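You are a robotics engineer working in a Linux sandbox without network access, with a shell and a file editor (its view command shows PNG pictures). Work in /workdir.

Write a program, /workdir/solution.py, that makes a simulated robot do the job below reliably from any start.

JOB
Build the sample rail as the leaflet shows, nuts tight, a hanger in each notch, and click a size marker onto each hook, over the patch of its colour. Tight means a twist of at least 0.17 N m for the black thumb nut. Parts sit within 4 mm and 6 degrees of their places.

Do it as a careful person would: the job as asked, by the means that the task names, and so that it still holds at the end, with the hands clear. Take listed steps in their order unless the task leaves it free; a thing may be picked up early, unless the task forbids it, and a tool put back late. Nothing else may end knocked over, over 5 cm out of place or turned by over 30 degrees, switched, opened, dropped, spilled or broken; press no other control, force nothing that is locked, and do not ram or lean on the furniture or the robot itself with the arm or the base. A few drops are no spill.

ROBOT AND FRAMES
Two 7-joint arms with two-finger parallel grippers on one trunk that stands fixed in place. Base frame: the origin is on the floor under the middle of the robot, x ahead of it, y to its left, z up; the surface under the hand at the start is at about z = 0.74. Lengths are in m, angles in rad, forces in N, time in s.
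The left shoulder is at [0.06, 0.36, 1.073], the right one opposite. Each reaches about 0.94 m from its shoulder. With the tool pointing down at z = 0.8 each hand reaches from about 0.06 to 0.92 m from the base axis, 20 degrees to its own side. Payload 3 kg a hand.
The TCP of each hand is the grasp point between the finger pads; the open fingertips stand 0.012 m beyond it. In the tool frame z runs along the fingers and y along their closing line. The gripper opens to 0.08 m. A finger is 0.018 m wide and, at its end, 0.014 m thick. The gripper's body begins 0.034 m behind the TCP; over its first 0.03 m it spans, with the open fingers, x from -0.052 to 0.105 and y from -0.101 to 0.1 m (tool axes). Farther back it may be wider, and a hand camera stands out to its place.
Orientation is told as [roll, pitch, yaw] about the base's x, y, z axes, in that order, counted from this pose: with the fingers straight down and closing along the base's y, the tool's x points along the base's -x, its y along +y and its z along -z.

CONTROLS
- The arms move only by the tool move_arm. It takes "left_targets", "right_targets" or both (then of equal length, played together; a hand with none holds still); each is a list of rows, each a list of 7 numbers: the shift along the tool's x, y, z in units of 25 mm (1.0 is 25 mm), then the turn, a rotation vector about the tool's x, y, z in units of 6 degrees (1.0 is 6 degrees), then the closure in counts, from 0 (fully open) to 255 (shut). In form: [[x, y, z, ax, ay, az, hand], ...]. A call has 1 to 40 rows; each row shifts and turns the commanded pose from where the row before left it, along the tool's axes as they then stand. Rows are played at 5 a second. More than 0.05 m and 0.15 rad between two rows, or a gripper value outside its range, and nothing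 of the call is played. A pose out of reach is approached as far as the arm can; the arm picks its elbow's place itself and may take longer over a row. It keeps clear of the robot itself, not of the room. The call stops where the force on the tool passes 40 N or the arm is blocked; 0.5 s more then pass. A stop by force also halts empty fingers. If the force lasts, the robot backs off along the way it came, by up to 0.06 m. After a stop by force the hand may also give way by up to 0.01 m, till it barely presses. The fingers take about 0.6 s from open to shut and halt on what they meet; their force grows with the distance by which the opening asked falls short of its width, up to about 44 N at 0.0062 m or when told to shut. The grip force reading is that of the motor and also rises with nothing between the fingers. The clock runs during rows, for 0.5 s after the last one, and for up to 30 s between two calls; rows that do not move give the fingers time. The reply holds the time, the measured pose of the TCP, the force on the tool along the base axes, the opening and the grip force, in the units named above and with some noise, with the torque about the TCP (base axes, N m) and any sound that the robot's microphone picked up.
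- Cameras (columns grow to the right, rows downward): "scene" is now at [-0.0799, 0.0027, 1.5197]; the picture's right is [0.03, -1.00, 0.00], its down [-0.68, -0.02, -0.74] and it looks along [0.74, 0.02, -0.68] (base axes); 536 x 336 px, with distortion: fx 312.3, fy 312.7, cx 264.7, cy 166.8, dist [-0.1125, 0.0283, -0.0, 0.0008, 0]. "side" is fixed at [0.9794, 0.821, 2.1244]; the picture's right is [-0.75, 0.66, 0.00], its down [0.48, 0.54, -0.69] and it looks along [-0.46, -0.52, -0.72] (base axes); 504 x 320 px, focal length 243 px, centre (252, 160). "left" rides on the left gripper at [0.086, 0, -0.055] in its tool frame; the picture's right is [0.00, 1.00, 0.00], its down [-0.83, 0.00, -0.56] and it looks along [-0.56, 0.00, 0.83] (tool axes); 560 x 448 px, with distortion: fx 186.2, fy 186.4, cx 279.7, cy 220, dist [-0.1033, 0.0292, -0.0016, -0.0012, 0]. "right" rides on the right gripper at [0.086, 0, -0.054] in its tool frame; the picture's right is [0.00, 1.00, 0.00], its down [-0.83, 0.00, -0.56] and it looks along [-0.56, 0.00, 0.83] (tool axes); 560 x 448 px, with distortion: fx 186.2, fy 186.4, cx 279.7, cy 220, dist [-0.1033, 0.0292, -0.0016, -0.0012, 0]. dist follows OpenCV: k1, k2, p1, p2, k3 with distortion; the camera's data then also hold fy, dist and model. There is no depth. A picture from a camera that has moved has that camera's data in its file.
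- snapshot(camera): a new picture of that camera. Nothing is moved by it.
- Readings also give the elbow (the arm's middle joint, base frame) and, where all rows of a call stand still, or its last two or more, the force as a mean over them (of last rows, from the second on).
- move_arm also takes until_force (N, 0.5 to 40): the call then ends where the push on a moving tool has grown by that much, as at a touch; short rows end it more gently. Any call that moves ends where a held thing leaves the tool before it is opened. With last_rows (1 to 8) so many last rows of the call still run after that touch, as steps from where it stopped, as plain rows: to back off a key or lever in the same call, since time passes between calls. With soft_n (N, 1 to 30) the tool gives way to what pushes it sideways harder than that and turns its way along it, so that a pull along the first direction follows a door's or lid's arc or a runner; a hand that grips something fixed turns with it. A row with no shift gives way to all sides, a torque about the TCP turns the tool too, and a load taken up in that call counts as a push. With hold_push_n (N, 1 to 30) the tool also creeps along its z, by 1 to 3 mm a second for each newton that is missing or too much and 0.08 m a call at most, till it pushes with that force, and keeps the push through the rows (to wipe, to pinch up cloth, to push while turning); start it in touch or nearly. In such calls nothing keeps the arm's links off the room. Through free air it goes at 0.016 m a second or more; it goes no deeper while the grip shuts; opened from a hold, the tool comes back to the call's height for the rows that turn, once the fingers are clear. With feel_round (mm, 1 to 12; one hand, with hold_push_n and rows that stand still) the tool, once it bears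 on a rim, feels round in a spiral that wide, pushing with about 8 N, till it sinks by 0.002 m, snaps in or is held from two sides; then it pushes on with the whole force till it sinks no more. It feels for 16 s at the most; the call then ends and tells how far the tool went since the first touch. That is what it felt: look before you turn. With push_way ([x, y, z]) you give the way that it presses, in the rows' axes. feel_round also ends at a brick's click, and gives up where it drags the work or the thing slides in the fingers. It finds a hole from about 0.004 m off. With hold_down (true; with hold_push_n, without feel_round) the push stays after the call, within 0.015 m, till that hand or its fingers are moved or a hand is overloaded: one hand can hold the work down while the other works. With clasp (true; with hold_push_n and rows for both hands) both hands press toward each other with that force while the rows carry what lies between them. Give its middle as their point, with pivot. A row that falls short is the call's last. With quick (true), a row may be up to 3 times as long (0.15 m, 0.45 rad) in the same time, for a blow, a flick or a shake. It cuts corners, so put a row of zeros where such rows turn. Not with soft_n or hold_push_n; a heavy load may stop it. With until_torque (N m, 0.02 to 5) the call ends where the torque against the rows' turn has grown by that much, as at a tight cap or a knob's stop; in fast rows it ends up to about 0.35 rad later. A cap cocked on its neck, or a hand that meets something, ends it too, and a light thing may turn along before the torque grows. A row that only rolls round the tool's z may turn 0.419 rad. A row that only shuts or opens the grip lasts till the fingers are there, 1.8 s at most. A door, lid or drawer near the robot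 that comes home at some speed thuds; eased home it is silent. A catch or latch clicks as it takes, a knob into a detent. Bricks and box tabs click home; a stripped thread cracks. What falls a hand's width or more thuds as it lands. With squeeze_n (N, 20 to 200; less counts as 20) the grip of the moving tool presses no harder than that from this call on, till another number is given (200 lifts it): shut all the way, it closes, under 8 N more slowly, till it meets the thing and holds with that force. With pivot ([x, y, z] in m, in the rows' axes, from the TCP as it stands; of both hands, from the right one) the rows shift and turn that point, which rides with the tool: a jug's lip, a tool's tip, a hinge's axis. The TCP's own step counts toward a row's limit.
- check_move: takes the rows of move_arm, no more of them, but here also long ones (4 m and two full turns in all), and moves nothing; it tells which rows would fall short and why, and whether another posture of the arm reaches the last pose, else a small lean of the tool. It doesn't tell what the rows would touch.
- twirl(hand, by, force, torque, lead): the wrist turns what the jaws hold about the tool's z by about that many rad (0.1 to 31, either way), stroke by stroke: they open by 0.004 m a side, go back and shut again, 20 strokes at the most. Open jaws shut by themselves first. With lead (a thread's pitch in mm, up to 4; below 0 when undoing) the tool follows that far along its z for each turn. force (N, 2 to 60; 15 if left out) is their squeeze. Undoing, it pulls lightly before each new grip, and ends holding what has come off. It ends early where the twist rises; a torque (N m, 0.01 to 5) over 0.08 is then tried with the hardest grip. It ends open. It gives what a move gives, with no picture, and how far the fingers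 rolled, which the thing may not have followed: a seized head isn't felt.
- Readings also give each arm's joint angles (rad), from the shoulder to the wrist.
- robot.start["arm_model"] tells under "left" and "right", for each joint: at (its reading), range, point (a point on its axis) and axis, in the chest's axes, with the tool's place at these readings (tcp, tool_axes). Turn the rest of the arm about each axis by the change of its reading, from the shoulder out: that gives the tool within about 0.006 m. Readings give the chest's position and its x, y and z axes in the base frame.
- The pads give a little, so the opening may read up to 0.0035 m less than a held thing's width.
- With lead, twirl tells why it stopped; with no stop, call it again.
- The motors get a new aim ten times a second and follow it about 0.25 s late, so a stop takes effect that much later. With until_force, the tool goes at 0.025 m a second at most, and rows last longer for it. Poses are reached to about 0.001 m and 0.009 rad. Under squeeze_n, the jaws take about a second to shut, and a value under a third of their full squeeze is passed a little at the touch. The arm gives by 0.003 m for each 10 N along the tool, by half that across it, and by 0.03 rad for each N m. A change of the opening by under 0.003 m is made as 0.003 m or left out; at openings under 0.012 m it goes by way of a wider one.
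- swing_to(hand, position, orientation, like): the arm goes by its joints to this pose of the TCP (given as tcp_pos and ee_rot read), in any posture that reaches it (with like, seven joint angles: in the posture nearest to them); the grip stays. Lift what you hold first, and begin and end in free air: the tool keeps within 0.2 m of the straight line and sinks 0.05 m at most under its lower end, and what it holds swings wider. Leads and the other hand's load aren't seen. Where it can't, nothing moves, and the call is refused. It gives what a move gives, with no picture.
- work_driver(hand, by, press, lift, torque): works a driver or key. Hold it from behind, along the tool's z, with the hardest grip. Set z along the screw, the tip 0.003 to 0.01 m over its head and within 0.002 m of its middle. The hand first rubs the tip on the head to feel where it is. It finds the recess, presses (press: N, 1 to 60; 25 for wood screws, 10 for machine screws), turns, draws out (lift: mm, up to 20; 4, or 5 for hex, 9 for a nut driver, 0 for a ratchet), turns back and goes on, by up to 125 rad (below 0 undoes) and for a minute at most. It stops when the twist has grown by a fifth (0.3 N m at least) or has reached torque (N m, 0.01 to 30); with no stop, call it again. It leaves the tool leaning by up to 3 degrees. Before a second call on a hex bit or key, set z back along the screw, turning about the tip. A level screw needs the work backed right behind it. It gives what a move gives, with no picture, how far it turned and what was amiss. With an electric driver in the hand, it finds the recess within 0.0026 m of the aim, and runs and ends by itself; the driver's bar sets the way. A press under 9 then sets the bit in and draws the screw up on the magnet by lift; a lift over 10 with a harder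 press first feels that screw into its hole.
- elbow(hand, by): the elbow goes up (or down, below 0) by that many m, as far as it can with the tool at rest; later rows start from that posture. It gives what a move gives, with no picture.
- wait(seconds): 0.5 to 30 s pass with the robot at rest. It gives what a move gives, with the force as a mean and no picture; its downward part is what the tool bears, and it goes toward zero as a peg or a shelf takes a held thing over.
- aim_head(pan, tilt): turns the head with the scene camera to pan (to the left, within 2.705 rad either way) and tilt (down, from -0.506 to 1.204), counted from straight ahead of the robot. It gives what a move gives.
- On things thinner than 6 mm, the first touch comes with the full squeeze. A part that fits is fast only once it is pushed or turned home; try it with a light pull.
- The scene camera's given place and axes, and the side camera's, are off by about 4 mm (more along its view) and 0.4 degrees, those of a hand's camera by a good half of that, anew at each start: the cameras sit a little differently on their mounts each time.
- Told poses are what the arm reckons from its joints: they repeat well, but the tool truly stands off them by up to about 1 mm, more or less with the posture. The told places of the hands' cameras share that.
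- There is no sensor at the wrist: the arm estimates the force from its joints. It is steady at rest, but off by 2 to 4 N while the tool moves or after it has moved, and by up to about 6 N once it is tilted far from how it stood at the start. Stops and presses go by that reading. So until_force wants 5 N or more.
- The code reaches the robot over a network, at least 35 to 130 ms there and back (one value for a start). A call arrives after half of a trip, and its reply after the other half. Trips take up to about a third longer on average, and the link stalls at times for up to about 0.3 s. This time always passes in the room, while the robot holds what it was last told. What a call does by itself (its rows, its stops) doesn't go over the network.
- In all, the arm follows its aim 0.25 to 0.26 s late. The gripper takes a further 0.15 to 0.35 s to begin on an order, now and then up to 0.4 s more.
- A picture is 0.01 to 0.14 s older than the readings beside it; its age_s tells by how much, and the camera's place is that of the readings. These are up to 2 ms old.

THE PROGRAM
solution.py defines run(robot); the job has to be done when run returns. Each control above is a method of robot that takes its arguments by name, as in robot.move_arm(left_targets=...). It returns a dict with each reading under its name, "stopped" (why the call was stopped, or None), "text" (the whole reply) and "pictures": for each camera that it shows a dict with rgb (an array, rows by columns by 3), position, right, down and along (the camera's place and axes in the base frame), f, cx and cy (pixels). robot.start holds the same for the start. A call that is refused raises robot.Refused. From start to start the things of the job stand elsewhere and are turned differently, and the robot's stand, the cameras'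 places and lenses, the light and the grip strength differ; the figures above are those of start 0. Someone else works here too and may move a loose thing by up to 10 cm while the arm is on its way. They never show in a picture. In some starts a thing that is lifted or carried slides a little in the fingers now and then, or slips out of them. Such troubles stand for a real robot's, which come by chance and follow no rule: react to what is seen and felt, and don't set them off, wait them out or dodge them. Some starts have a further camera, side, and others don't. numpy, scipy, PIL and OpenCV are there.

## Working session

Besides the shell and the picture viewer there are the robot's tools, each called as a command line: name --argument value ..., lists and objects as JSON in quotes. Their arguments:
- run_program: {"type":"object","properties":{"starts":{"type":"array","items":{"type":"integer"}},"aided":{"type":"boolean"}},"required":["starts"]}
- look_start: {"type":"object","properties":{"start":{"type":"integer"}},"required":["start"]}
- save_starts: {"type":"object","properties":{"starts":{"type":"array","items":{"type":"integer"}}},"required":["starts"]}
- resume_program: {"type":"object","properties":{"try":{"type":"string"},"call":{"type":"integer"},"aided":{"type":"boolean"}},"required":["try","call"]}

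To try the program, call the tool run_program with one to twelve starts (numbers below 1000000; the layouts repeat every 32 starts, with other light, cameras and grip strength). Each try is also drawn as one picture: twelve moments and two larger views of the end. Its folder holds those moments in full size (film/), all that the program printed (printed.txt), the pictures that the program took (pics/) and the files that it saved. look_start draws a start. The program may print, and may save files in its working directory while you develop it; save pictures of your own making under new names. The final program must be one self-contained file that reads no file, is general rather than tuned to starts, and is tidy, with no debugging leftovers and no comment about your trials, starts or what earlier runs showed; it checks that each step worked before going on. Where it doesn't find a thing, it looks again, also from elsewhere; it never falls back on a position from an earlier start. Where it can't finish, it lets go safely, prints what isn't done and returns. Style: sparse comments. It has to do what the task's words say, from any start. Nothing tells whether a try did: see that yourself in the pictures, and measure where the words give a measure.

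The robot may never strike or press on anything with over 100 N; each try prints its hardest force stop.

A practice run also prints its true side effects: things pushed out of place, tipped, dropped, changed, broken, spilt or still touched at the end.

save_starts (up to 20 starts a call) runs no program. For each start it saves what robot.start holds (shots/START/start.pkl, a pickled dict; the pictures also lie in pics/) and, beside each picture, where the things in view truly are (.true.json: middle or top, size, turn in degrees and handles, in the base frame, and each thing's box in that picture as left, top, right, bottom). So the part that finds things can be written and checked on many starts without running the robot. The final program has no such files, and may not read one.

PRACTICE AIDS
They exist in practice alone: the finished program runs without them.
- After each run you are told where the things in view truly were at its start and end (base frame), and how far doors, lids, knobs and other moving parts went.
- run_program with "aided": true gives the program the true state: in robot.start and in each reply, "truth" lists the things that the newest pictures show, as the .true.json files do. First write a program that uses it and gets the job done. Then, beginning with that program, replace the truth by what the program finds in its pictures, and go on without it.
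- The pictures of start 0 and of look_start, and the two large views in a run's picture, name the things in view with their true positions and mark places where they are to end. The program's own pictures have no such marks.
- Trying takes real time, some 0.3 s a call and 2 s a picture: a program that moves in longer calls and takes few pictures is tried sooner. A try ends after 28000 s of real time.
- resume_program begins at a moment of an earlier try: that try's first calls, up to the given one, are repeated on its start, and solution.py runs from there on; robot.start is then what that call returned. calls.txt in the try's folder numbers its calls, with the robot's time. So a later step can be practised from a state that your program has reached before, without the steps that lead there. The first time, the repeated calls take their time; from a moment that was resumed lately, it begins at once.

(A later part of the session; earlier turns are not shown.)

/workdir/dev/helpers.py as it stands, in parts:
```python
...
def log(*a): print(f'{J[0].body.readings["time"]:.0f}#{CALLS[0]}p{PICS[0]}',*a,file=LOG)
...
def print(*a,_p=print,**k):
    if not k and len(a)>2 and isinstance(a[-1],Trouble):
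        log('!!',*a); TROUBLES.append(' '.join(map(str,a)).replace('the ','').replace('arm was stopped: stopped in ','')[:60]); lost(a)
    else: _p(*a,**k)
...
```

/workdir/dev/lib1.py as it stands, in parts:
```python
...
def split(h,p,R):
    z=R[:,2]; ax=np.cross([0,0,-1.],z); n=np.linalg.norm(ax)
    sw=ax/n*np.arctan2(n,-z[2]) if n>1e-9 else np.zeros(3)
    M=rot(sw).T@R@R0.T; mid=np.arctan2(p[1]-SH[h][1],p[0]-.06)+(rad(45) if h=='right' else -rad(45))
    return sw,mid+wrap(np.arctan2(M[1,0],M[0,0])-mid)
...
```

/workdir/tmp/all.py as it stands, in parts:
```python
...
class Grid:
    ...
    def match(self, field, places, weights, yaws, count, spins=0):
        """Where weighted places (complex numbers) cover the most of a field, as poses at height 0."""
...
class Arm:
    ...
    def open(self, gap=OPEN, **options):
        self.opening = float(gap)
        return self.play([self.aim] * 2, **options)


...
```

run_program --starts '[192,193,203,205,206,207,208,210,211,213,215,216]' --aided true

```text
start 192: the program ran to its end; ended at 2258 s after 1056 calls; force stops 0; side effects: none; picture: runs/021_start192/film.png
truly, at the start (base frame, m): rail foot middle [0.762, 0.08, 0.759], turned 147.0 degrees; rail post middle [0.713, -0.25, 0.765], turned -90.0 degrees; rail post middle [0.713, -0.298, 0.765], turned -90.0 degrees; notched rail middle [0.731, -0.137, 0.749], turned -1.0 degrees; small hanger middle [0.734, 0.453, 0.812], turned 1.0 degrees; small hanger middle [0.734, 0.417, 0.812], turned 1.0 degrees; small hanger middle [0.735, 0.381, 0.812], turned 1.0 degrees; small hanger middle [0.736, 0.345, 0.812], turned 1.0 degrees; small hanger middle [0.737, 0.309, 0.812], turned 1.0 degrees; small hanger middle [0.738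, 0.273, 0.812], turned 1.0 degrees; black thumb nut middle [0.832, -0.273, 0.754], turned -174.0 degrees; black thumb nut middle [0.85, -0.321, 0.754], turned -88.0 degrees; yellow size marker middle [0.897, -0.314, 0.756], turned 62.0 degrees; orange size marker middle [0.62, -0.355, 0.758], turned 0.0 degrees; red size marker middle [0.808, -0.382, 0.756], turned -32.0 degrees; purple size marker middle [0.68, -0.369, 0.756], turned -45.0 degrees
truly, at the end (base frame, m): rail foot middle [0.707, 0.059, 0.759], turned 123.0 degrees; rail post middle [0.787, -0.066, 0.842], turned -148.0 degrees; rail post middle [0.627, 0.184, 0.842], turned 32.0 degrees; notched rail middle [0.707, 0.06, 0.918], turned 123.0 degrees; small hanger middle [0.654, 0.144, 0.872], turned -147.0 degrees; small hanger middle [0.676, 0.11, 0.872], turned -147.0 degrees; small hanger middle [0.697, 0.077, 0.872], turned -147.0 degrees; small hanger middle [0.719, 0.043, 0.872], turned -147.0 degrees; small hanger middle [0.74, 0.009, 0.872], turned -147.0 degrees; small hanger middle [0.811, 0.112, 0.749], turned -128.0 degrees; black thumb nut middle [0.787, -0.066, 0.929], turned 108.0 degrees; black thumb nut middle [0.626, 0.184, 0.929], turned -70.0 degrees; yellow size marker middle [0.897, -0.314, 0.756], turned 63.0 degrees; orange size marker middle [0.74, 0.009, 0.94], turned 34.0 degrees; red size marker middle [0.719, 0.043, 0.94], turned 33.0 degrees; purple size marker middle [0.697, 0.076, 0.94], turned 32.0 degrees
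JUDGE ['hanger0[40.0, -0.0, -0.0]a0t0', 'yellow[-316.0, 44.0, -184.0]a30t90', 'blue unseen', 'green unseen'] {'pos': np.float64(1.9), 'ang': 1} 12 ['hanger 4 - no grip on hanger will do', 'hanger 5 - no grip on hanger will do', 'hanger 5 - no grip on hanger will do']

start 193: the program ran to its end; ended at 1907 s after 819 calls; force stops 0; side effects: none; picture: runs/021_start193/film.png
truly, at the start (base frame, m): rail foot middle [0.753, -0.047, 0.759], turned -15.0 degrees; rail post middle [0.709, -0.244, 0.765], turned -90.0 degrees; rail post middle [0.709, -0.292, 0.765], turned -90.0 degrees; notched rail middle [0.751, -0.196, 0.765], turned 0.0 degrees; small hanger middle [0.813, 0.435, 0.812], turned -14.0 degrees; small hanger middle [0.804, 0.4, 0.812], turned -14.0 degrees; small hanger middle [0.796, 0.365, 0.812], turned -14.0 degrees; small hanger middle [0.787, 0.33, 0.812], turned -14.0 degrees; small hanger middle [0.778, 0.295, 0.812], turned -14.0 degrees; small hanger middle [0.77, 0.261, 0.812], turned -14.0 degrees; black thumb nut middle [0.876, -0.369, 0.754], turned -130.0 degrees; black thumb nut middle [0.861, -0.296, 0.754], turned -180.0 degrees; yellow size marker middle [0.778, -0.349, 0.758], turned 0.0 degrees; orange size marker middle [0.587, -0.288, 0.756], turned -139.0 degrees; red size marker middle [0.832, -0.349, 0.758], turned 0.0 degrees; purple size marker middle [0.67, -0.349, 0.758], turned 0.0 degrees
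truly, at the end (base frame, m): rail foot middle [0.668, 0.046, 0.759], turned 92.0 degrees; rail post middle [0.673, -0.102, 0.842], turned 1.0 degrees; rail post middle [0.663, 0.194, 0.842], turned 0.0 degrees; notched rail middle [0.669, 0.047, 0.918], turned 92.0 degrees; small hanger middle [0.813, 0.435, 0.812], turned -14.0 degrees; small hanger middle [0.666, 0.149, 0.872], turned -178.0 degrees; small hanger middle [0.668, 0.069, 0.872], turned -177.0 degrees; small hanger middle [0.795, 0.009, 0.747], turned 149.0 degrees; small hanger middle [0.771, 0.198, 0.752], turned 4.0 degrees; small hanger middle [0.673, -0.053, 0.872], turned -178.0 degrees; black thumb nut middle [0.663, 0.194, 0.929], turned -87.0 degrees; black thumb nut middle [0.673, -0.102, 0.929], turned -171.0 degrees; yellow size marker middle [0.673, -0.053, 0.94], turned 2.0 degrees; orange size marker middle [0.587, -0.288, 0.756], turned -139.0 degrees; red size marker middle [0.832, -0.349, 0.758], turned 0.0 degrees; purple size marker middle [0.668, 0.069, 0.94], turned 3.0 degrees
JUDGE ['hanger1[-39.0, -2.0, 0.0]a0t0', 'orange[-271.0, 93.0, -184.0]a39t90', 'hanger2[43.0, -1.0, 0.0]a1t0', 'red[-380.0, -150.0, -182.0]a2t0'] {'pos': np.float64(3.4), 'ang': 2} 13 ['hanger 4 - no grip on hanger will do', "SKIP ('hanger', 4)", 'hanger 5 - no grip on hanger will do']

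start 203: the program ran to its end; ended at 2401 s after 1170 calls; force stops 0; side effects: none; picture: runs/021_start203/film.png
truly, at the start (base frame, m): rail foot middle [0.755, -0.061, 0.759], turned -82.0 degrees; rail post middle [0.703, -0.347, 0.765], turned -90.0 degrees; rail post middle [0.703, -0.395, 0.765], turned -90.0 degrees; notched rail middle [0.745, -0.299, 0.765], turned 0.0 degrees; small hanger middle [0.777, 0.363, 0.812], turned -19.0 degrees; small hanger middle [0.765, 0.329, 0.812], turned -19.0 degrees; small hanger middle [0.754, 0.295, 0.812], turned -19.0 degrees; small hanger middle [0.743, 0.26, 0.812], turned -19.0 degrees; small hanger middle [0.731, 0.226, 0.812], turned -19.0 degrees; small hanger middle [0.72, 0.192, 0.812], turned -19.0 degrees; black thumb nut middle [0.843, -0.345, 0.754], turned 8.0 degrees; black thumb nut middle [0.855, -0.398, 0.754], turned -180.0 degrees; yellow size marker middle [0.668, -0.5, 0.751], turned -146.0 degrees; orange size marker middle [0.586, -0.473, 0.756], turned -17.0 degrees; red size marker middle [0.777, -0.494, 0.753], turned -122.0 degrees; purple size marker middle [0.664, -0.452, 0.758], turned 0.0 degrees
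truly, at the end (base frame, m): rail foot middle [0.636, -0.015, 0.759], turned 92.0 degrees; rail post middle [0.641, -0.162, 0.842], turned 2.0 degrees; rail post middle [0.63, 0.133, 0.842], turned 2.0 degrees; notched rail middle [0.636, -0.013, 0.918], turned 92.0 degrees; small hanger middle [0.633, 0.088, 0.872], turned -178.0 degrees; small hanger middle [0.634, 0.048, 0.872], turned -178.0 degrees; small hanger middle [0.636, 0.007, 0.872], turned -178.0 degrees; small hanger middle [0.637, -0.032, 0.872], turned -178.0 degrees; small hanger middle [0.752, -0.074, 0.747], turned 148.0 degrees; small hanger middle [0.64, -0.113, 0.872], turned 173.0 degrees; black thumb nut middle [0.641, -0.162, 0.929], turned -37.0 degrees; black thumb nut middle [0.63, 0.133, 0.929], turned -104.0 degrees; yellow size marker middle [0.64, -0.113, 0.94], turned 172.0 degrees; orange size marker middle [0.587, -0.473, 0.756], turned -17.0 degrees; red size marker middle [0.637, -0.032, 0.94], turned -178.0 degrees; purple size marker middle [0.636, 0.007, 0.94], turned 2.0 degrees
JUDGE ['hanger0[2.0, -1.0, 0.0]a9t0', 'yellow[2.0, -1.0, 0.0]a10t0', 'hanger1[-38.0, -1.0, 0.0]a9t0', 'orange[-396.0, 65.0, -184.0]a19t90'] {'pos': np.float64(3.1), 'ang': 0} 11 ['hanger 4 - no grip on hanger will do', 'hanger 5 - no grip on hanger will do', 'hanger 5 - no grip on hanger will do']

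start 205: the program ran to its end; ended at 2476 s after 1105 calls; force stops 0; side effects: none; picture: runs/021_start205/film.png
truly, at the start (base frame, m): rail foot middle [0.758, 0.043, 0.759], turned 125.0 degrees; rail post middle [0.717, -0.252, 0.765], turned -87.0 degrees; rail post middle [0.72, -0.3, 0.765], turned -87.0 degrees; notched rail middle [0.757, -0.202, 0.765], turned 3.0 degrees; small hanger middle [0.743, 0.461, 0.812], turned 17.0 degrees; small hanger middle [0.754, 0.427, 0.812], turned 17.0 degrees; small hanger middle [0.764, 0.392, 0.812], turned 17.0 degrees; small hanger middle [0.775, 0.358, 0.812], turned 17.0 degrees; small hanger middle [0.785, 0.324, 0.812], turned 17.0 degrees; small hanger middle [0.796, 0.289, 0.812], turned 17.0 degrees; black thumb nut middle [0.869, -0.243, 0.754], turned -177.0 degrees; black thumb nut middle [0.851, -0.301, 0.754], turned -35.0 degrees; yellow size marker middle [0.791, -0.354, 0.758], turned 3.0 degrees; orange size marker middle [0.582, -0.261, 0.753], turned 55.0 degrees; red size marker middle [0.845, -0.351, 0.758], turned 3.0 degrees; purple size marker middle [0.732, -0.353, 0.756], turned -128.0 degrees
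truly, at the end (base frame, m): rail foot middle [0.664, 0.026, 0.759], turned 89.0 degrees; rail post middle [0.661, -0.122, 0.842], turned -2.0 degrees; rail post middle [0.667, 0.173, 0.842], turned -91.0 degrees; notched rail middle [0.665, 0.027, 0.918], turned 89.0 degrees; small hanger middle [0.668, 0.128, 0.872], turned 179.0 degrees; small hanger middle [0.666, 0.087, 0.872], turned 179.0 degrees; small hanger middle [0.665, 0.047, 0.872], turned 178.0 degrees; small hanger middle [0.797, -0.048, 0.747], turned 168.0 degrees; small hanger middle [0.664, -0.032, 0.872], turned 179.0 degrees; small hanger middle [0.663, -0.073, 0.872], turned 179.0 degrees; black thumb nut middle [0.661, -0.122, 0.929], turned 137.0 degrees; black thumb nut middle [0.668, 0.173, 0.929], turned 14.0 degrees; yellow size marker middle [0.664, -0.073, 0.94], turned -1.0 degrees; orange size marker middle [0.664, -0.032, 0.94], turned -1.0 degrees; red size marker middle [0.845, -0.351, 0.758], turned 3.0 degrees; purple size marker middle [0.666, 0.047, 0.94], turned 178.0 degrees
JUDGE ['hanger2[-38.0, -1.0, -0.0]a0t0', 'red[-354.0, -188.0, -182.0]a4t0', 'blue unseen', 'green unseen'] {'pos': np.float64(3.0), 'ang': 1} 11 ['hanger 4 - no grip on hanger will do', 'hanger 5 - no grip on hanger will do', 'hanger 5 - no grip on hanger will do']

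start 206: the program ran to its end; ended at 1239 s after 527 calls; force stops 0; side effects: none; picture: runs/021_start206/film.png
truly, at the start (base frame, m): rail foot middle [0.74, -0.055, 0.759], turned 136.0 degrees; rail post middle [0.713, -0.35, 0.765], turned -90.0 degrees; rail post middle [0.713, -0.398, 0.765], turned -90.0 degrees; notched rail middle [0.755, -0.302, 0.765], turned 0.0 degrees; small hanger middle [0.756, 0.369, 0.812], turned -11.0 degrees; small hanger middle [0.749, 0.333, 0.812], turned -11.0 degrees; small hanger middle [0.742, 0.298, 0.812], turned -11.0 degrees; small hanger middle [0.735, 0.263, 0.812], turned -11.0 degrees; small hanger middle [0.728, 0.227, 0.812], turned -11.0 degrees; small hanger middle [0.721, 0.192, 0.812], turned -11.0 degrees; black thumb nut middle [0.865, -0.348, 0.754], turned 180.0 degrees; black thumb nut middle [0.877, -0.439, 0.754], turned -22.0 degrees; yellow size marker middle [0.644, -0.457, 0.756], turned -173.0 degrees; orange size marker middle [0.599, -0.475, 0.756], turned -18.0 degrees; red size marker middle [0.77, -0.445, 0.756], turned 39.0 degrees; purple size marker middle [0.702, -0.497, 0.753], turned -141.0 degrees
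truly, at the end (base frame, m): rail foot middle [0.652, -0.013, 0.759], turned 88.0 degrees; rail post middle [0.647, -0.161, 0.842], turned -1.0 degrees; rail post middle [0.656, 0.136, 0.842], turned -3.0 degrees; notched rail middle [0.65, -0.012, 0.918], turned 88.0 degrees; small hanger middle [0.756, 0.369, 0.812], turned -11.0 degrees; small hanger middle [0.749, 0.333, 0.812], turned -11.0 degrees; small hanger middle [0.742, 0.298, 0.812], turned -11.0 degrees; small hanger middle [0.735, 0.263, 0.812], turned -11.0 degrees; small hanger middle [0.728, 0.227, 0.812], turned -11.0 degrees; small hanger middle [0.642, 0.164, 0.808], turned -6.0 degrees; black thumb nut middle [0.646, -0.161, 0.929], turned -127.0 degrees; black thumb nut middle [0.655, 0.136, 0.929], turned 87.0 degrees; yellow size marker middle [0.644, -0.457, 0.756], turned -173.0 degrees; orange size marker middle [0.599, -0.475, 0.756], turned -18.0 degrees; red size marker middle [0.77, -0.445, 0.756], turned 39.0 degrees; purple size marker middle [0.702, -0.498, 0.753], turned -141.0 degrees
JUDGE ['hanger0[277.0, 16.0, -64.0]a176t15', 'yellow[-344.0, -8.0, -184.0]a9t90', 'hanger1[237.0, 16.0, -64.0]a176t15', 'orange[-404.0, 37.0, -184.0]a16t90'] {'pos': np.float64(2.4), 'ang': 1} 43 ["SKIP ('hanger', 4)", "SKIP ('hanger', 5)", "SKIP ('review',)"]

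start 207: the program ran to its end; ended at 1934 s after 922 calls; force stops 0; side effects: none; picture: runs/021_start207/film.png
truly, at the start (base frame, m): rail foot middle [0.767, 0.088, 0.759], turned -60.0 degrees; rail post middle [0.713, -0.2, 0.765], turned -90.0 degrees; rail post middle [0.713, -0.248, 0.765], turned -90.0 degrees; notched rail middle [0.755, -0.152, 0.765], turned 0.0 degrees; small hanger middle [0.813, 0.485, 0.812], turned -1.0 degrees; small hanger middle [0.813, 0.45, 0.812], turned -1.0 degrees; small hanger middle [0.813, 0.414, 0.812], turned -1.0 degrees; small hanger middle [0.812, 0.378, 0.812], turned -1.0 degrees; small hanger middle [0.812, 0.342, 0.812], turned -1.0 degrees; small hanger middle [0.812, 0.306, 0.812], turned -1.0 degrees; black thumb nut middle [0.865, -0.198, 0.754], turned 180.0 degrees; black thumb nut middle [0.895, -0.254, 0.754], turned 49.0 degrees; yellow size marker middle [0.782, -0.305, 0.758], turned 0.0 degrees; orange size marker middle [0.62, -0.305, 0.758], turned 0.0 degrees; red size marker middle [0.836, -0.305, 0.758], turned 0.0 degrees; purple size marker middle [0.724, -0.285, 0.756], turned 15.0 degrees
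truly, at the end (base frame, m): rail foot middle [0.671, 0.074, 0.759], turned 100.0 degrees; rail post middle [0.697, -0.073, 0.842], turned 10.0 degrees; rail post middle [0.645, 0.22, 0.842], turned 10.0 degrees; notched rail middle [0.671, 0.074, 0.918], turned 100.0 degrees; small hanger middle [0.655, 0.173, 0.873], turned -170.0 degrees; small hanger middle [0.662, 0.134, 0.873], turned -170.0 degrees; small hanger middle [0.669, 0.094, 0.873], turned -170.0 degrees; small hanger middle [0.675, 0.055, 0.872], turned -170.0 degrees; small hanger middle [0.682, 0.016, 0.872], turned -171.0 degrees; small hanger middle [0.688, -0.024, 0.872], turned -170.0 degrees; black thumb nut middle [0.697, -0.073, 0.929], turned 166.0 degrees; black thumb nut middle [0.645, 0.221, 0.929], turned 120.0 degrees; yellow size marker middle [0.688, -0.024, 0.94], turned 9.0 degrees; orange size marker middle [0.682, 0.016, 0.94], turned 9.0 degrees; red size marker middle [0.675, 0.055, 0.94], turned 10.0 degrees; purple size marker middle [0.669, 0.094, 0.94], turned 9.0 degrees
JUDGE ['blue unseen', 'green unseen'] {'pos': np.float64(2.0), 'ang': 1} 2 []

start 208: the program ran to its end; ended at 2073 s after 1013 calls; force stops 0; side effects: none; picture: runs/021_start208/film.png
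truly, at the start (base frame, m): rail foot middle [0.734, -0.058, 0.759], turned 134.0 degrees; rail post middle [0.733, -0.326, 0.765], turned -91.0 degrees; rail post middle [0.731, -0.374, 0.765], turned -91.0 degrees; notched rail middle [0.776, -0.279, 0.765], turned -1.0 degrees; small hanger middle [0.703, 0.366, 0.812], turned 18.0 degrees; small hanger middle [0.714, 0.332, 0.812], turned 18.0 degrees; small hanger middle [0.725, 0.297, 0.812], turned 18.0 degrees; small hanger middle [0.737, 0.263, 0.812], turned 18.0 degrees; small hanger middle [0.748, 0.229, 0.812], turned 18.0 degrees; small hanger middle [0.759, 0.195, 0.812], turned 18.0 degrees; black thumb nut middle [0.885, -0.328, 0.754], turned 179.0 degrees; black thumb nut middle [0.883, -0.382, 0.754], turned 179.0 degrees; yellow size marker middle [0.753, -0.414, 0.756], turned 93.0 degrees; orange size marker middle [0.604, -0.327, 0.754], turned 125.0 degrees; red size marker middle [0.84, -0.492, 0.748], turned 179.0 degrees; purple size marker middle [0.841, -0.422, 0.756], turned 113.0 degrees
truly, at the end (base frame, m): rail foot middle [0.646, -0.048, 0.759], turned 77.0 degrees; rail post middle [0.613, -0.192, 0.842], turned -14.0 degrees; rail post middle [0.68, 0.095, 0.842], turned -104.0 degrees; notched rail middle [0.646, -0.048, 0.918], turned 77.0 degrees; small hanger middle [0.669, 0.05, 0.872], turned 167.0 degrees; small hanger middle [0.66, 0.011, 0.872], turned 167.0 degrees; small hanger middle [0.651, -0.028, 0.872], turned 167.0 degrees; small hanger middle [0.642, -0.067, 0.872], turned 167.0 degrees; small hanger middle [0.633, -0.105, 0.872], turned 167.0 degrees; small hanger middle [0.624, -0.145, 0.872], turned 167.0 degrees; black thumb nut middle [0.613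, -0.192, 0.929], turned -136.0 degrees; black thumb nut middle [0.68, 0.095, 0.929], turned -125.0 degrees; yellow size marker middle [0.624, -0.145, 0.94], turned 167.0 degrees; orange size marker middle [0.633, -0.105, 0.94], turned 167.0 degrees; red size marker middle [0.642, -0.067, 0.94], turned 167.0 degrees; purple size marker middle [0.651, -0.028, 0.94], turned -14.0 degrees
JUDGE ['blue unseen', 'green unseen'] {'pos': np.float64(1.5), 'ang': 1} 1 ['foot - foot is not where it should be']

start 210: the program ran to its end; ended at 2473 s after 1148 calls; force stops 0; side effects: none; picture: runs/021_start210/film.png
truly, at the start (base frame, m): rail foot middle [0.751, 0.037, 0.759], turned -108.0 degrees; rail post middle [0.713, -0.25, 0.765], turned -90.0 degrees; rail post middle [0.713, -0.298, 0.765], turned -90.0 degrees; notched rail middle [0.755, -0.202, 0.765], turned 0.0 degrees; small hanger middle [0.725, 0.466, 0.812], turned -2.0 degrees; small hanger middle [0.724, 0.43, 0.812], turned -2.0 degrees; small hanger middle [0.723, 0.394, 0.812], turned -2.0 degrees; small hanger middle [0.721, 0.358, 0.812], turned -2.0 degrees; small hanger middle [0.72, 0.322, 0.812], turned -2.0 degrees; small hanger middle [0.719, 0.286, 0.812], turned -2.0 degrees; black thumb nut middle [0.865, -0.248, 0.754], turned 180.0 degrees; black thumb nut middle [0.865, -0.302, 0.754], turned 180.0 degrees; yellow size marker middle [0.716, -0.343, 0.756], turned -91.0 degrees; orange size marker middle [0.614, -0.384, 0.756], turned 0.0 degrees; red size marker middle [0.836, -0.355, 0.758], turned 0.0 degrees; purple size marker middle [0.721, -0.398, 0.753], turned 111.0 degrees
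truly, at the end (base frame, m): rail foot middle [0.655, 0.055, 0.759], turned 91.0 degrees; rail post middle [0.657, -0.093, 0.842], turned 1.0 degrees; rail post middle [0.654, 0.203, 0.842], turned 0.0 degrees; notched rail middle [0.656, 0.056, 0.918], turned 91.0 degrees; small hanger middle [0.725, 0.466, 0.812], turned -2.0 degrees; small hanger middle [0.654, 0.157, 0.872], turned -179.0 degrees; small hanger middle [0.656, 0.076, 0.872], turned -179.0 degrees; small hanger middle [0.657, 0.038, 0.872], turned -179.0 degrees; small hanger middle [0.657, -0.004, 0.872], turned -179.0 degrees; small hanger middle [0.74, -0.037, 0.751], turned 138.0 degrees; black thumb nut middle [0.657, -0.093, 0.929], turned 156.0 degrees; black thumb nut middle [0.654, 0.203, 0.929], turned -141.0 degrees; yellow size marker middle [0.716, -0.343, 0.756], turned -91.0 degrees; orange size marker middle [0.657, -0.004, 0.94], turned 1.0 degrees; red size marker middle [0.657, 0.038, 0.94], turned 1.0 degrees; purple size marker middle [0.656, 0.076, 0.94], turned 1.0 degrees
JUDGE ['hanger0[41.0, -1.0, -0.0]a0t0', 'yellow[-299.0, -54.0, -184.0]a88t90', 'hanger4[-39.0, -1.0, -0.0]a0t0', 'blue unseen'] {'pos': np.float64(3.4), 'ang': 1} 13 ['hanger 4 - no grip on hanger will do', "SKIP ('hanger', 4)", 'marker 2 - red is not where it should be']

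start 211: the program ran to its end; ended at 2838 s after 1457 calls; force stops 0; side effects: none; picture: runs/021_start211/film.png
truly, at the start (base frame, m): rail foot middle [0.734, -0.055, 0.759], turned 57.0 degrees; rail post middle [0.718, -0.343, 0.765], turned -92.0 degrees; rail post middle [0.716, -0.391, 0.765], turned -92.0 degrees; notched rail middle [0.762, -0.297, 0.765], turned -2.0 degrees; small hanger middle [0.737, 0.353, 0.812], turned 9.0 degrees; small hanger middle [0.742, 0.318, 0.812], turned 9.0 degrees; small hanger middle [0.748, 0.282, 0.812], turned 9.0 degrees; small hanger middle [0.753, 0.247, 0.812], turned 9.0 degrees; small hanger middle [0.759, 0.211, 0.812], turned 9.0 degrees; small hanger middle [0.764, 0.176, 0.812], turned 9.0 degrees; black thumb nut middle [0.87, -0.348, 0.754], turned 178.0 degrees; black thumb nut middle [0.808, -0.495, 0.746], turned -72.0 degrees; yellow size marker middle [0.898, -0.43, 0.756], turned 83.0 degrees; orange size marker middle [0.621, -0.444, 0.758], turned -2.0 degrees; red size marker middle [0.836, -0.453, 0.758], turned -2.0 degrees; purple size marker middle [0.679, -0.468, 0.756], turned -65.0 degrees
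truly, at the end (base frame, m): rail foot middle [0.643, -0.045, 0.759], turned 87.0 degrees; rail post middle [0.634, -0.193, 0.842], turned -5.0 degrees; rail post middle [0.652, 0.102, 0.842], turned -5.0 degrees; notched rail middle [0.644, -0.044, 0.918], turned 87.0 degrees; small hanger middle [0.65, 0.057, 0.872], turned 177.0 degrees; small hanger middle [0.648, 0.018, 0.872], turned 177.0 degrees; small hanger middle [0.645, -0.024, 0.872], turned 177.0 degrees; small hanger middle [0.643, -0.063, 0.872], turned 177.0 degrees; small hanger middle [0.641, -0.103, 0.872], turned 176.0 degrees; small hanger middle [0.638, -0.144, 0.872], turned 177.0 degrees; black thumb nut middle [0.634, -0.193, 0.929], turned 126.0 degrees; black thumb nut middle [0.652, 0.102, 0.929], turned 96.0 degrees; yellow size marker middle [0.638, -0.144, 0.94], turned -3.0 degrees; orange size marker middle [0.641, -0.103, 0.94], turned 176.0 degrees; red size marker middle [0.643, -0.063, 0.94], turned 177.0 degrees; purple size marker middle [0.645, -0.024, 0.94], turned 177.0 degrees
JUDGE ['blue unseen', 'green unseen'] {'pos': np.float64(3.6), 'ang': 2} 12 ['review - orange is not where it should be', 'review - orange is not where it should be', "SKIP ('review',)"]

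start 213: the program ran to its end; ended at 619 s after 302 calls; force stops 1, the hardest at 60 N; side effects: none; picture: runs/021_start213/film.png
truly, at the start (base frame, m): rail foot middle [0.718, 0.039, 0.759], turned -58.0 degrees; rail post middle [0.72, -0.249, 0.765], turned -91.0 degrees; rail post middle [0.719, -0.297, 0.765], turned -91.0 degrees; notched rail middle [0.762, -0.201, 0.765], turned -1.0 degrees; small hanger middle [0.787, 0.469, 0.812], turned 5.0 degrees; small hanger middle [0.79, 0.433, 0.812], turned 5.0 degrees; small hanger middle [0.794, 0.397, 0.812], turned 5.0 degrees; small hanger middle [0.797, 0.361, 0.812], turned 5.0 degrees; small hanger middle [0.8, 0.325, 0.812], turned 5.0 degrees; small hanger middle [0.803, 0.289, 0.812], turned 5.0 degrees; black thumb nut middle [0.872, -0.249, 0.754], turned 179.0 degrees; black thumb nut middle [0.852, -0.322, 0.754], turned 51.0 degrees; yellow size marker middle [0.785, -0.382, 0.756], turned -136.0 degrees; orange size marker middle [0.605, -0.375, 0.756], turned 174.0 degrees; red size marker middle [0.849, -0.38, 0.756], turned 67.0 degrees; purple size marker middle [0.679, -0.353, 0.758], turned -1.0 degrees
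truly, at the end (base frame, m): rail foot middle [0.686, -0.057, 0.759], turned 82.0 degrees; rail post middle [0.666, -0.204, 0.842], turned -8.0 degrees; rail post middle [0.706, 0.09, 0.842], turned -98.0 degrees; notched rail middle [0.761, -0.255, 0.765], turned 11.0 degrees; small hanger middle [0.787, 0.469, 0.812], turned 5.0 degrees; small hanger middle [0.79, 0.433, 0.812], turned 5.0 degrees; small hanger middle [0.794, 0.397, 0.812], turned 5.0 degrees; small hanger middle [0.797, 0.361, 0.812], turned 5.0 degrees; small hanger middle [0.8, 0.325, 0.812], turned 5.0 degrees; small hanger middle [0.803, 0.289, 0.812], turned 5.0 degrees; black thumb nut middle [0.877, -0.28, 0.754], turned -169.0 degrees; black thumb nut middle [0.872, -0.356, 0.754], turned 62.0 degrees; yellow size marker middle [0.818, -0.427, 0.756], turned -125.0 degrees; orange size marker middle [0.64, -0.456, 0.756], turned -175.0 degrees; red size marker middle [0.881, -0.413, 0.756], turned 79.0 degrees; purple size marker middle [0.709, -0.42, 0.758], turned 10.0 degrees
Not done: [('post', 2)]
JUDGE ['nut[-46.0, -220.0, -175.0]a0t0', 'nut[-342.0, -220.0, -175.0]a0t0', 'rail[-186.0, -102.0, -153.0]a71t0', 'hanger0[459.0, -68.0, -60.0]a167t0'] {'pos': np.float64(0.7), 'ang': 0} 6 ['post 2 - post is not where it should be', 'post 2 - post is not where it should be', "SKIP ('post', 2)"]

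start 215: the program ran to its end; ended at 2152 s after 961 calls; force stops 0; side effects: none; picture: runs/021_start215/film.png
truly, at the start (base frame, m): rail foot middle [0.76, -0.087, 0.759], turned 167.0 degrees; rail post middle [0.713, -0.35, 0.765], turned -90.0 degrees; rail post middle [0.713, -0.398, 0.765], turned -90.0 degrees; notched rail middle [0.755, -0.302, 0.765], turned 0.0 degrees; small hanger middle [0.749, 0.365, 0.812], turned -7.0 degrees; small hanger middle [0.745, 0.329, 0.812], turned -7.0 degrees; small hanger middle [0.741, 0.294, 0.812], turned -7.0 degrees; small hanger middle [0.736, 0.258, 0.812], turned -7.0 degrees; small hanger middle [0.732, 0.222, 0.812], turned -7.0 degrees; small hanger middle [0.727, 0.186, 0.812], turned -7.0 degrees; black thumb nut middle [0.818, -0.494, 0.748], turned -137.0 degrees; black thumb nut middle [0.896, -0.4, 0.754], turned -107.0 degrees; yellow size marker middle [0.782, -0.455, 0.758], turned 0.0 degrees; orange size marker middle [0.59, -0.388, 0.756], turned 140.0 degrees; red size marker middle [0.836, -0.455, 0.758], turned 0.0 degrees; purple size marker middle [0.674, -0.455, 0.758], turned 0.0 degrees
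truly, at the end (base frame, m): rail foot middle [0.655, -0.017, 0.759], turned 84.0 degrees; rail post middle [0.641, -0.164, 0.842], turned -7.0 degrees; rail post middle [0.669, 0.13, 0.842], turned -7.0 degrees; notched rail middle [0.656, -0.016, 0.918], turned 84.0 degrees; small hanger middle [0.667, 0.084, 0.872], turned 174.0 degrees; small hanger middle [0.662, 0.043, 0.872], turned 174.0 degrees; small hanger middle [0.659, 0.004, 0.872], turned 174.0 degrees; small hanger middle [0.655, -0.036, 0.872], turned 174.0 degrees; small hanger middle [0.651, -0.075, 0.872], turned 174.0 degrees; small hanger middle [0.647, -0.114, 0.872], turned 174.0 degrees; black thumb nut middle [0.641, -0.164, 0.929], turned 0.0 degrees; black thumb nut middle [0.669, 0.13, 0.929], turned -32.0 degrees; yellow size marker middle [0.647, -0.114, 0.94], turned -6.0 degrees; orange size marker middle [0.651, -0.075, 0.94], turned 174.0 degrees; red size marker middle [0.655, -0.036, 0.94], turned -6.0 degrees; purple size marker middle [0.659, 0.004, 0.94], turned -6.0 degrees
JUDGE ['blue unseen', 'green unseen'] {'pos': np.float64(3.5), 'ang': 1} 6 ['hanger 1 - no grip on hanger will do']

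start 216: the program ran to its end; ended at 2062 s after 944 calls; force stops 0; side effects: none; picture: runs/021_start216/film.png
truly, at the start (base frame, m): rail foot middle [0.735, -0.018, 0.759], turned 88.0 degrees; rail post middle [0.713, -0.3, 0.765], turned -90.0 degrees; rail post middle [0.713, -0.348, 0.765], turned -90.0 degrees; notched rail middle [0.755, -0.252, 0.765], turned 0.0 degrees; small hanger middle [0.77, 0.388, 0.812], turned -2.0 degrees; small hanger middle [0.769, 0.352, 0.812], turned -2.0 degrees; small hanger middle [0.767, 0.316, 0.812], turned -2.0 degrees; small hanger middle [0.766, 0.28, 0.812], turned -2.0 degrees; small hanger middle [0.764, 0.244, 0.812], turned -2.0 degrees; small hanger middle [0.763, 0.208, 0.812], turned -2.0 degrees; black thumb nut middle [0.896, -0.297, 0.754], turned -7.0 degrees; black thumb nut middle [0.836, -0.35, 0.754], turned -17.0 degrees; yellow size marker middle [0.782, -0.433, 0.756], turned 94.0 degrees; orange size marker middle [0.585, -0.339, 0.754], turned -168.0 degrees; red size marker middle [0.833, -0.432, 0.756], turned -178.0 degrees; purple size marker middle [0.674, -0.405, 0.758], turned 0.0 degrees
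truly, at the end (base frame, m): rail foot middle [0.658, -0.004, 0.759], turned 87.0 degrees; rail post middle [0.651, -0.152, 0.842], turned -4.0 degrees; rail post middle [0.667, 0.144, 0.842], turned -4.0 degrees; notched rail middle [0.66, -0.004, 0.918], turned 87.0 degrees; small hanger middle [0.666, 0.098, 0.872], turned 177.0 degrees; small hanger middle [0.663, 0.057, 0.872], turned 177.0 degrees; small hanger middle [0.661, 0.017, 0.872], turned 177.0 degrees; small hanger middle [0.659, -0.022, 0.872], turned 177.0 degrees; small hanger middle [0.657, -0.062, 0.872], turned 177.0 degrees; small hanger middle [0.655, -0.103, 0.872], turned 177.0 degrees; black thumb nut middle [0.667, 0.144, 0.929], turned 36.0 degrees; black thumb nut middle [0.651, -0.152, 0.929], turned 50.0 degrees; yellow size marker middle [0.655, -0.103, 0.94], turned -3.0 degrees; orange size marker middle [0.657, -0.062, 0.94], turned 177.0 degrees; red size marker middle [0.659, -0.022, 0.94], turned 177.0 degrees; purple size marker middle [0.662, 0.017, 0.94], turned -3.0 degrees
JUDGE ['blue unseen', 'green unseen'] {'pos': np.float64(3.5), 'ang': 1} 3 ['marker 2 - something is in way to red']
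```

```bash
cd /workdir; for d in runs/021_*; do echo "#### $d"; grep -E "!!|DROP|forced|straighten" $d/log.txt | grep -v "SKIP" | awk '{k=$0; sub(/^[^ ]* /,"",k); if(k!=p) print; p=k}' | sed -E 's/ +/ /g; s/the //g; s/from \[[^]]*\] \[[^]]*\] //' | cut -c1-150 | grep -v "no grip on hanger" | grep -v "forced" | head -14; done
```

```text
#### runs/021_start192
883#306p66 DROP hanger at [827.8, 31.0, 949.1] [3.9, 27.9, -140.4] truth [([811, 112, 749], -128.0, 91)]
2220#1033p250 straighten 1 True [-147.8 -2.7 188.8]
2231#1039p252 straighten 2 False [148.2 0.7 188.9]
2242#1045p254 straighten 1 False [-147.7 0.4 187.9]
2252#1050p256 straighten 2 False [148.2 0.9 189. ]
#### runs/021_start193
997#368p77 DROP hanger at [773.3, 230.1, 1099.2] [-2.8, -5.7, 28.4] truth [([771, 198, 752], 4.0, 90)]
1181#450p104 DROP hanger at [756.7, 40.7, 1099.9] [-3.8, 28.4, 174.1] truth [([795, 9, 747], 149.0, 93), ([771, 198, 752], 4.0, 90)]
1870#797p196 straighten 1 False [-147.9 1. 188.9]
1882#803p198 straighten 2 False [147.5 -0.2 189.3]
1893#808p200 straighten 1 False [-147.4 0.5 189.2]
1902#813p202 straighten 2 False [147.8 0.3 189.1]
#### runs/021_start203
1107#426p83 DROP hanger at [722.8, -58.9, 1101.6] [-3.6, 28.7, 174.5] truth [([752, -74, 747], 148.0, 93)]
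1310#535p110 DROP hanger at [739.5, 241.6, 1099.5] [-0.2, -2.1, -3.8] truth [([723, 195, 769], -18.0, 90), ([752, -74, 747], 148.0, 93)]
2363#1145p238 straighten 1 False [-148.5 -1. 189.1]
2373#1151p240 straighten 2 False [148.7 -0. 188.1]
2383#1156p242 straighten 1 False [-148.4 -0.7 189. ]
2394#1163p244 straighten 2 False [1.489e+02 1.000e-01 1.885e+02]
#### runs/021_start205
855#303p67 DROP hanger at [776.7, 263.2, 947.4] [-3.6, -3.7, 43.8] truth [([819, 241, 755], 26.0, 100)]
953#335p77 !! hanger 1 - hanger is not between pads
1133#416p95 DROP hanger at [747.6, 5.7, 947.9] [0.2, 29.8, 179.1] truth [([797, -48, 747], 168.0, 93)]
1340#510p122 DROP hanger at [756.6, 189.2, 1069.8] [-16.1, 6.8, 110.7] truth [([720, 198, 772], 89.0, 73), ([797, -48, 747], 168.0, 93)]
2434#1079p258 straighten 1 False [-148. -1.2 189.9]
2446#1085p260 straighten 2 False [146.9 -0.8 189.4]
2456#1090p262 straighten 1 False [-148. -0.9 189.9]
2468#1097p264 straighten 2 False [147. -0.7 189.6]
#### runs/021_start206
549#226p52 !! nut 2 - right arm was stopped: stopped in row 11 (right hand): held thing left tool; commanded pose is now measured one
552#228p53 DROP nut at [780.8, -189.6, 925.0] [0.7, 4.4, 38.9] truth [([647, -161, 929], -130.0, 0), ([708, -261, 746], 0.0, 180)]
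1003#349p78 DROP hanger at [724.6, 122.9, 1098.3] [-3.4, -5.7, 31.0] truth [([642, 164, 808], -6.0, 15)]
1016#356p79 !! hanger 0 - there is no clear way for left arm
1042#376p83 !! hanger 1 - there is no clear way for left arm
1077#401p88 !! hanger 2 - there is no clear way for left arm
1109#426p93 !! hanger 3 - there is no clear way for left arm
1142#451p98 !! hanger 4 - there is no clear way for left arm
1175#476p103 !! hanger 5 - there is no clear way for left arm
1208#501p108 !! review - there is no clear way for left arm
#### runs/021_start207
1072#409p87 DROP hanger at [800.0, 357.1, 979.1] [-2.6, -4.8, 34.8] truth []
1228#492p108 DROP hanger at [752.1, 242.2, 979.7] [-14.4, 20.0, 152.1] truth [([745, 219, 758], 136.0, 94)]
1886#880p186 straighten 1 True [-147.7 -4.1 189.2]
1896#886p188 straighten 2 False [149.3 -0.7 188.8]
1908#892p190 straighten 1 False [-147.3 -1.2 189. ]
1918#898p192 straighten 2 False [149.4 -0.6 189.3]
#### runs/021_start208
52#19p6 !! foot - foot is not where it should be
2021#973p207 straighten 1 True [-147.4 -2.5 188.8]
2032#979p209 straighten 2 False [ 1.470e+02 -1.000e-01 1.894e+02]
2044#985p211 straighten 1 False [-147.6 -0.6 189. ]
2055#991p213 straighten 2 False [147. -0.2 189.6]
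#### runs/021_start210
1050#387p80 DROP hanger at [739.6, -4.8, 1097.8] [-10.5, 24.8, 157.9] truth [([740, -37, 751], 138.0, 88)]
1709#684p175 !! hanger 4 - left arm was stopped: stopped in row 19 (left hand): held thing left tool; commanded pose is now measured one
1711#686p176 DROP hanger at [730.5, 280.4, 1099.1] [-14.4, -1.2, 87.2] truth [([682, 255, 753], 85.0, 89), ([740, -37, 751], 138.0, 88)]
2035#864p212 !! marker 2 - red is not where it should be
2436#1126p259 straighten 1 False [-147.5 -0.7 188.1]
2450#1132p261 straighten 2 False [147.2 0.5 188.6]
2458#1137p263 straighten 1 False [-147.6 -0.7 188.3]
2467#1142p265 straighten 2 False [147.4 0.5 188.7]
#### runs/021_start211
877#311p68 DROP hanger at [733.8, 24.1, 1099.2] [-16.4, 13.9, 125.6] truth [([692, 34, 755], 97.0, 83)]
1103#422p91 DROP hanger at [738.6, 227.6, 1098.2] [-8.0, -4.2, 58.1] truth [([709, 309, 793], 42.0, 68)]
1246#491p107 DROP hanger at [733.3, 138.5, 1100.0] [-16.1, 14.0, 125.5] truth [([694, 55, 756], 114.0, 93)]
1615#716p154 !! marker 1 - orange does not go into its seat
1670#746p162 !! marker 1 - orange is not where it should be
2171#1076p232 !! marker 1 - orange does not go into its seat
2278#1138p247 straighten 1 False [-146.9 -1.5 188.2]
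2288#1143p249 straighten 2 False [147.9 -0.8 188.2]
2301#1154p256 !! review - orange is not where it should be
2390#1201p270 straighten 1 False [-147.1 -0.6 188.5]
2399#1206p272 straighten 2 False [147.8 -0.4 188.5]
2418#1223p283 !! review - red is not where it should be
2508#1270p297 straighten 1 False [-147.5 -0.7 188.3]
2518#1275p299 straighten 2 False [147.9 -0.5 188.4]
#### runs/021_start213
411#207p39 !! post 2 - right arm was stopped: out of reach
412#208p39 !! post 2 - there is no clear way for right arm
474#232p44 !! post 2 - left arm was stopped: stopped in row 19 (left hand): force on tool passed its limit at 60 N (readings are from after stop); com
547#268p54 !! post 2 - post is not where it should be
#### runs/021_start215
870#317p68 DROP hanger at [731.8, -88.6, 1099.1] [-10.2, 24.9, 151.2] truth [([748, -130, 750], 136.0, 88)]
1059#392p86 DROP hanger at [733.3, 93.2, 1099.2] [-12.1, -3.2, 70.0] truth [([701, 155, 767], 56.0, 87)]
1377#515p117 !! hanger 3 - left arm was stopped: stopped in row 3 (left hand): held thing left tool; commanded pose is now measured one
1379#517p118 DROP hanger at [740.4, 293.1, 889.0] [-0.3, -0.0, -7.2] truth []
1442#546p126 !! hanger 3 - left arm was stopped: stopped in row 3 (left hand): held thing left tool; commanded pose is now measured one
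1444#548p127 DROP hanger at [738.5, 293.8, 887.9] [0.1, 0.0, -7.3] truth []
1564#605p140 !! hanger 4 - left arm was stopped: stopped in row 3 (left hand): held thing left tool; commanded pose is now measured one
1566#607p141 DROP hanger at [744.0, 328.8, 888.0] [-0.3, -0.1, -6.9] truth []
2121#933p210 straighten 1 False [-147.8 -0.7 188.3]
2134#940p212 straighten 2 False [147.4 0.6 189.1]
#### runs/021_start216
860#291p66 DROP hanger at [750.6, 89.6, 1099.2] [-17.6, 6.0, 106.7] truth [([714, 83, 755], 91.0, 84)]
1144#420p94 DROP hanger at [765.0, 331.1, 1099.2] [-3.5, -4.5, 32.1] truth [([806, 299, 769], 12.0, 90)]
1536#621p141 !! marker 2 - something is in way to red
2038#918p204 straighten 1 False [-148.7 -0.7 189. ]
2048#923p206 straighten 2 False [1.476e+02 1.000e-01 1.894e+02]
```

```bash
cd /workdir && cat > dev/drops.py <<'EOF'
import glob,re,sys
for d in sorted(glob.glob('/workdir/runs/0[12]*')):
    if d.split('/')[-1][:3] not in sys.argv[1:]: continue
    g=0; forced=False; out=[]
    for l in open(d+'/log.txt'):
        m=re.match(r'(\d+)#',l)
        if not m: continue
        t=int(m[1])
        if ' grasp ' in l: g=t; forced=False
        if 'forced' in l: forced=True
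        if 'DROP' in l and not forced:
            a=re.search(r'DROP (\w+) from \[(.*?)\] .*? at \[(.*?)\]',l); f=lambda s:[round(float(x)) for x in s.split(',')]
            out.append(f'{a[1]} +{t-g-2}s {f(a[3])}')
    print(d.split('/')[-1],*out,sep=' | ')
EOF
python dev/drops.py 019 020 021 | cut -c1-260; grep -n -B3 -A22 "== post 2" runs/021_start213/log.txt | sed -E 's/ +/ /g' | cut -c1-210 | head -60
```

```text
019_start101
019_start130
019_start131 | hanger +1s [745, 256, 888]
019_start132 | nut +1s [866, -334, 780]
019_start134 | hanger +2s [711, 432, 889]
019_start135
019_start136
019_start137
019_start138 | nut +2s [845, -391, 793] | red +5s [675, -367, 932] | purple +3s [628, -356, 947] | blue +7s [648, -244, 930]
019_start140
019_start141
019_start96
020_start160 | post +2s [620, -251, 791]
020_start162
020_start164 | hanger +2s [778, 256, 980]
020_start165
020_start170 | nut +3s [867, -348, 939] | nut +5s [723, -113, 948] | hanger +4s [716, 263, 1030]
020_start173 | post +2s [626, -303, 912] | post +1s [631, -302, 790] | post +3s [631, -303, 911]
020_start177
020_start180 | post +4s [592, -267, 1060] | nut +3s [836, -117, 911] | hanger +7s [729, 256, 1098]
020_start182 | hanger +5s [725, 336, 951]
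020_start185
020_start187
020_start190 | red +5s [693, -50, 993]
021_start192
021_start193
021_start203
021_start205
021_start206 | nut +5s [781, -190, 925]
021_start207
021_start208
021_start210 | hanger +5s [730, 280, 1099]
021_start211
021_start213
021_start215 | hanger +1s [740, 293, 889] | hanger +1s [738, 294, 888] | hanger +2s [744, 329, 888]
021_start216
47-362#183p33 ["stopped in row 10 (right hand): the force on the tool changed by as much as was asked; the commanded pose now lies on the row's line, as far along as the tool got"] [[1.8, 0.6, 1.9]]
48-362#183p33 insert [0. 0.] [0.5 0.6 0.2] [1.8 0.6 1.9] [-0.24 0.14 0.1 ]
49-365#186p34 refine 1 s0.77 post [670, -121, 842] err[0.2, 0.3, 0.4] y88.0 t0.5 /y0 t0
50:366#187p34 == post 2 cpu52 [-0.2, 0.3]
51-380#193p36 refit 2 s0.78 foot [670, 26, 760] err[1.0, -0.9, 0.5] y90.4 t0.0 /y90 t0
52-393#199p38 refit 2 s0.82 post [719, -296, 765] err[0.5, 1.0, 0.0] y32.9 t90.0 /y-91 t90
53-398#202p39 refine 3 s0.82 post [720, -296, 765] err[0.5, 1.0, 0.0] y32.9 t90.0 /y-91 t90
54-402#205p39 grasp gap17.7 42.2 r[772, -297, 771] lean[0, -10] spin-1
55-403#206p39 picked [0. 1. 0.] [ 0. 0. 146.] tilt-10 -> r[663, 174, 895] lean[1, -100] spin0 cpu1.2
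56-411#207p39 ['right hand out of reach, approached as far as the arm can: row 29 (row 29: joint 5, 7 at its end (1 is at the shoulder); short by 0.025 m and 0.017 rad)'] [[1.6, -0.8, 2.0]]
57-411#207p39 !! post 2 - the right arm was stopped: out of reach
58-412#208p39 !! post 2 - there is no clear way for the right arm
59-416#210p39 ['right hand out of reach, approached as far as the arm can: row 5 (row 5: joint 5, 7 at its end (1 is at the shoulder); short by 0.007 m and 0.017 rad)'] [[1.0, -0.4, 0.8]]
60-430#214p39 swing right [0.168, -0.464, -0.469, 2.47, -0.23, 1.103, -0.157]
61-433#216p39 swing right [0.166, -0.464, -0.469, 2.47, -0.23, 1.103, -0.157]
62-436#219p40 swing right [0.166, -0.464, -0.469, 2.47, -0.23, 1.103, -0.157]
63-451#228p43 swing right [0.168, -0.466, -0.471, 2.471, -0.232, 1.1, -0.152]
64-451#229p44 survey 0.548 foot[670, 26, 760] leaf[1044, -5, 870] boar[762, -281, 748] rack[794, 378, 744] pegs[794, 378, 757] hang[804, 288, 813] hang[800, 324, 813] hang[797, 360, 812] hang[795, 396, 811] han
65:469#230p44 == post 2 cpu74 [-0.1, -0.5]
66-470#231p44 swing right [0.166, -0.466, -0.469, 2.471, -0.23, 1.1, -0.154]
67-474#232p44 ['stopped in row 19 (left hand): the force on the tool passed its limit at 60 N (the readings are from after the stop); the commanded pose is now the measured one'] [[-3.2, -1.7, -2.9]]
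68-474#232p44 !! post 2 - the left arm was stopped: stopped in row 19 (left hand): the force on the tool passed its limit at 60 N (the readings are from after the stop); the commanded pose is now the measured o
69-478#235p44 swing right [0.166, -0.468, -0.469, 2.471, -0.232, 1.1, -0.154]
70-480#237p44 swing right [0.166, -0.468, -0.469, 2.471, -0.232, 1.1, -0.154]
71-483#240p45 swing right [0.166, -0.468, -0.469, 2.473, -0.23, 1.1, -0.152]
72-498#249p48 swing right [0.166, -0.466, -0.469, 2.47, -0.232, 1.103, -0.152]
73-498#250p49 survey 0.548 foot[676, 23, 760] leaf[1044, -5, 870] boar[762, -281, 748] rack[794, 378, 744] pegs[794, 378, 757] hang[801, 324, 812] hang[803, 288, 813] hang[798, 360, 812] hang[795, 396, 811] han
74:516#251p49 == post 2 cpu92 [-0.1, -0.5]
75-517#252p49 swing right [0.166, -0.466, -0.468, 2.47, -0.232, 1.103, -0.154]
76-524#255p50 swing right [0.166, -0.466, -0.468, 2.47, -0.23, 1.103, -0.154]
77-527#257p51 refit 2 s0.50 foot [675, 24, 760] err[-7.2, 38.8, 0.5] y88.5 t0.0 /y85 t0
78-532#259p51 swing left [-0.648, -0.429, 0.281, 2.471, 0.124, 1.087, -0.452]
79-540#263p52 elbow {'hand': 'right', 'by': 0.02250271432307005} None
80-541#265p53 refit 2 s0.37 post [659, -576, 752] err[-10.6, -413.3, -90.1] y-109.1 t91.8 /y-4 t0
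81-547#268p54 refine 3 s0.26 post [659, -576, 752] err[-10.6, -413.3, -90.1] y-109.1 t91.8 /y-4 t0
82-547#268p54 !! post 2 - the post is not where it should be
83-569#282p59 survey 0.548 foot[682, -16, 760] leaf[1044, -5, 870] boar[768, -296, 748] rack[794, 378, 744] pegs[794, 378, 757] hang[801, 324, 812] hang[804, 288, 812] hang[797, 360, 812] hang[795, 396, 811] ha
84:587#283p59 == post 2 cpu113 [0.2, -0.1]
85-597#287p61 refit 2 s0.50 foot [681, -15, 760] err[-4.7, 41.6, 0.5] y85.6 t0.0 /y82 t0
86-601#289p61 swing left [-0.649, -0.433, 0.281, 2.475, 0.133, 1.086, -0.456]
87-608#293p63 refit 2 s0.51 post [630, -587, 750] err[-36.3, -383.2, -92.3] y-50.8 t90.5 /y-8 t0
88-614#296p64 refine 3 s0.39 post [630, -589, 749] err[-35.8, -385.1, -93.0] y-51.1 t90.0 /y-8 t0
89-614#296p64 !! post 2 - the post is not where it should be
90-614#296p64 !! SKIP post 2
91-619#299p64 end cpu115
92-619#302p67 judge post [-0.4 -0.7 0. ] 0 0
93-619#302p67 judge nut [ -46.2 -220.2 -175. ] 0 0
94-619#302p67 judge post [0.4 0.7 0. ] 0 0
95-619#302p67 judge nut [-342.2 -220.2 -175. ] 0 0
96-619#302p67 judge rail [-185.6 -101.8 -153. ] 71 0
97-619#302p67 judge hanger0 [458.9 -67.7 -60. ] 167 0
98-619#302p67 judge yellow [-248. -182.2 -184. ] 63 90
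99-619#302p67 judge hanger1 [418.9 -67.7 -60. ] 167 0
100-619#302p67 judge orange [-341.5 -10. -184. ] 13 90
101-619#302p67 judge hanger2 [378.9 -67.7 -60. ] 167 0
102-619#302p67 judge red [-305.4 -242.6 -184. ] 87 90
103-619#302p67 judge hanger3 [338.9 -67.7 -60. ] 167 0
104-619#302p67 judge purple [-376.3 -73.3 -182. ] 18 0
105-619#302p67 judge hanger4 [298.9 -67.7 -60. ] 167 0
106-619#302p67 judge blue [-365.6 -182.3 -184. ] 17 90
```

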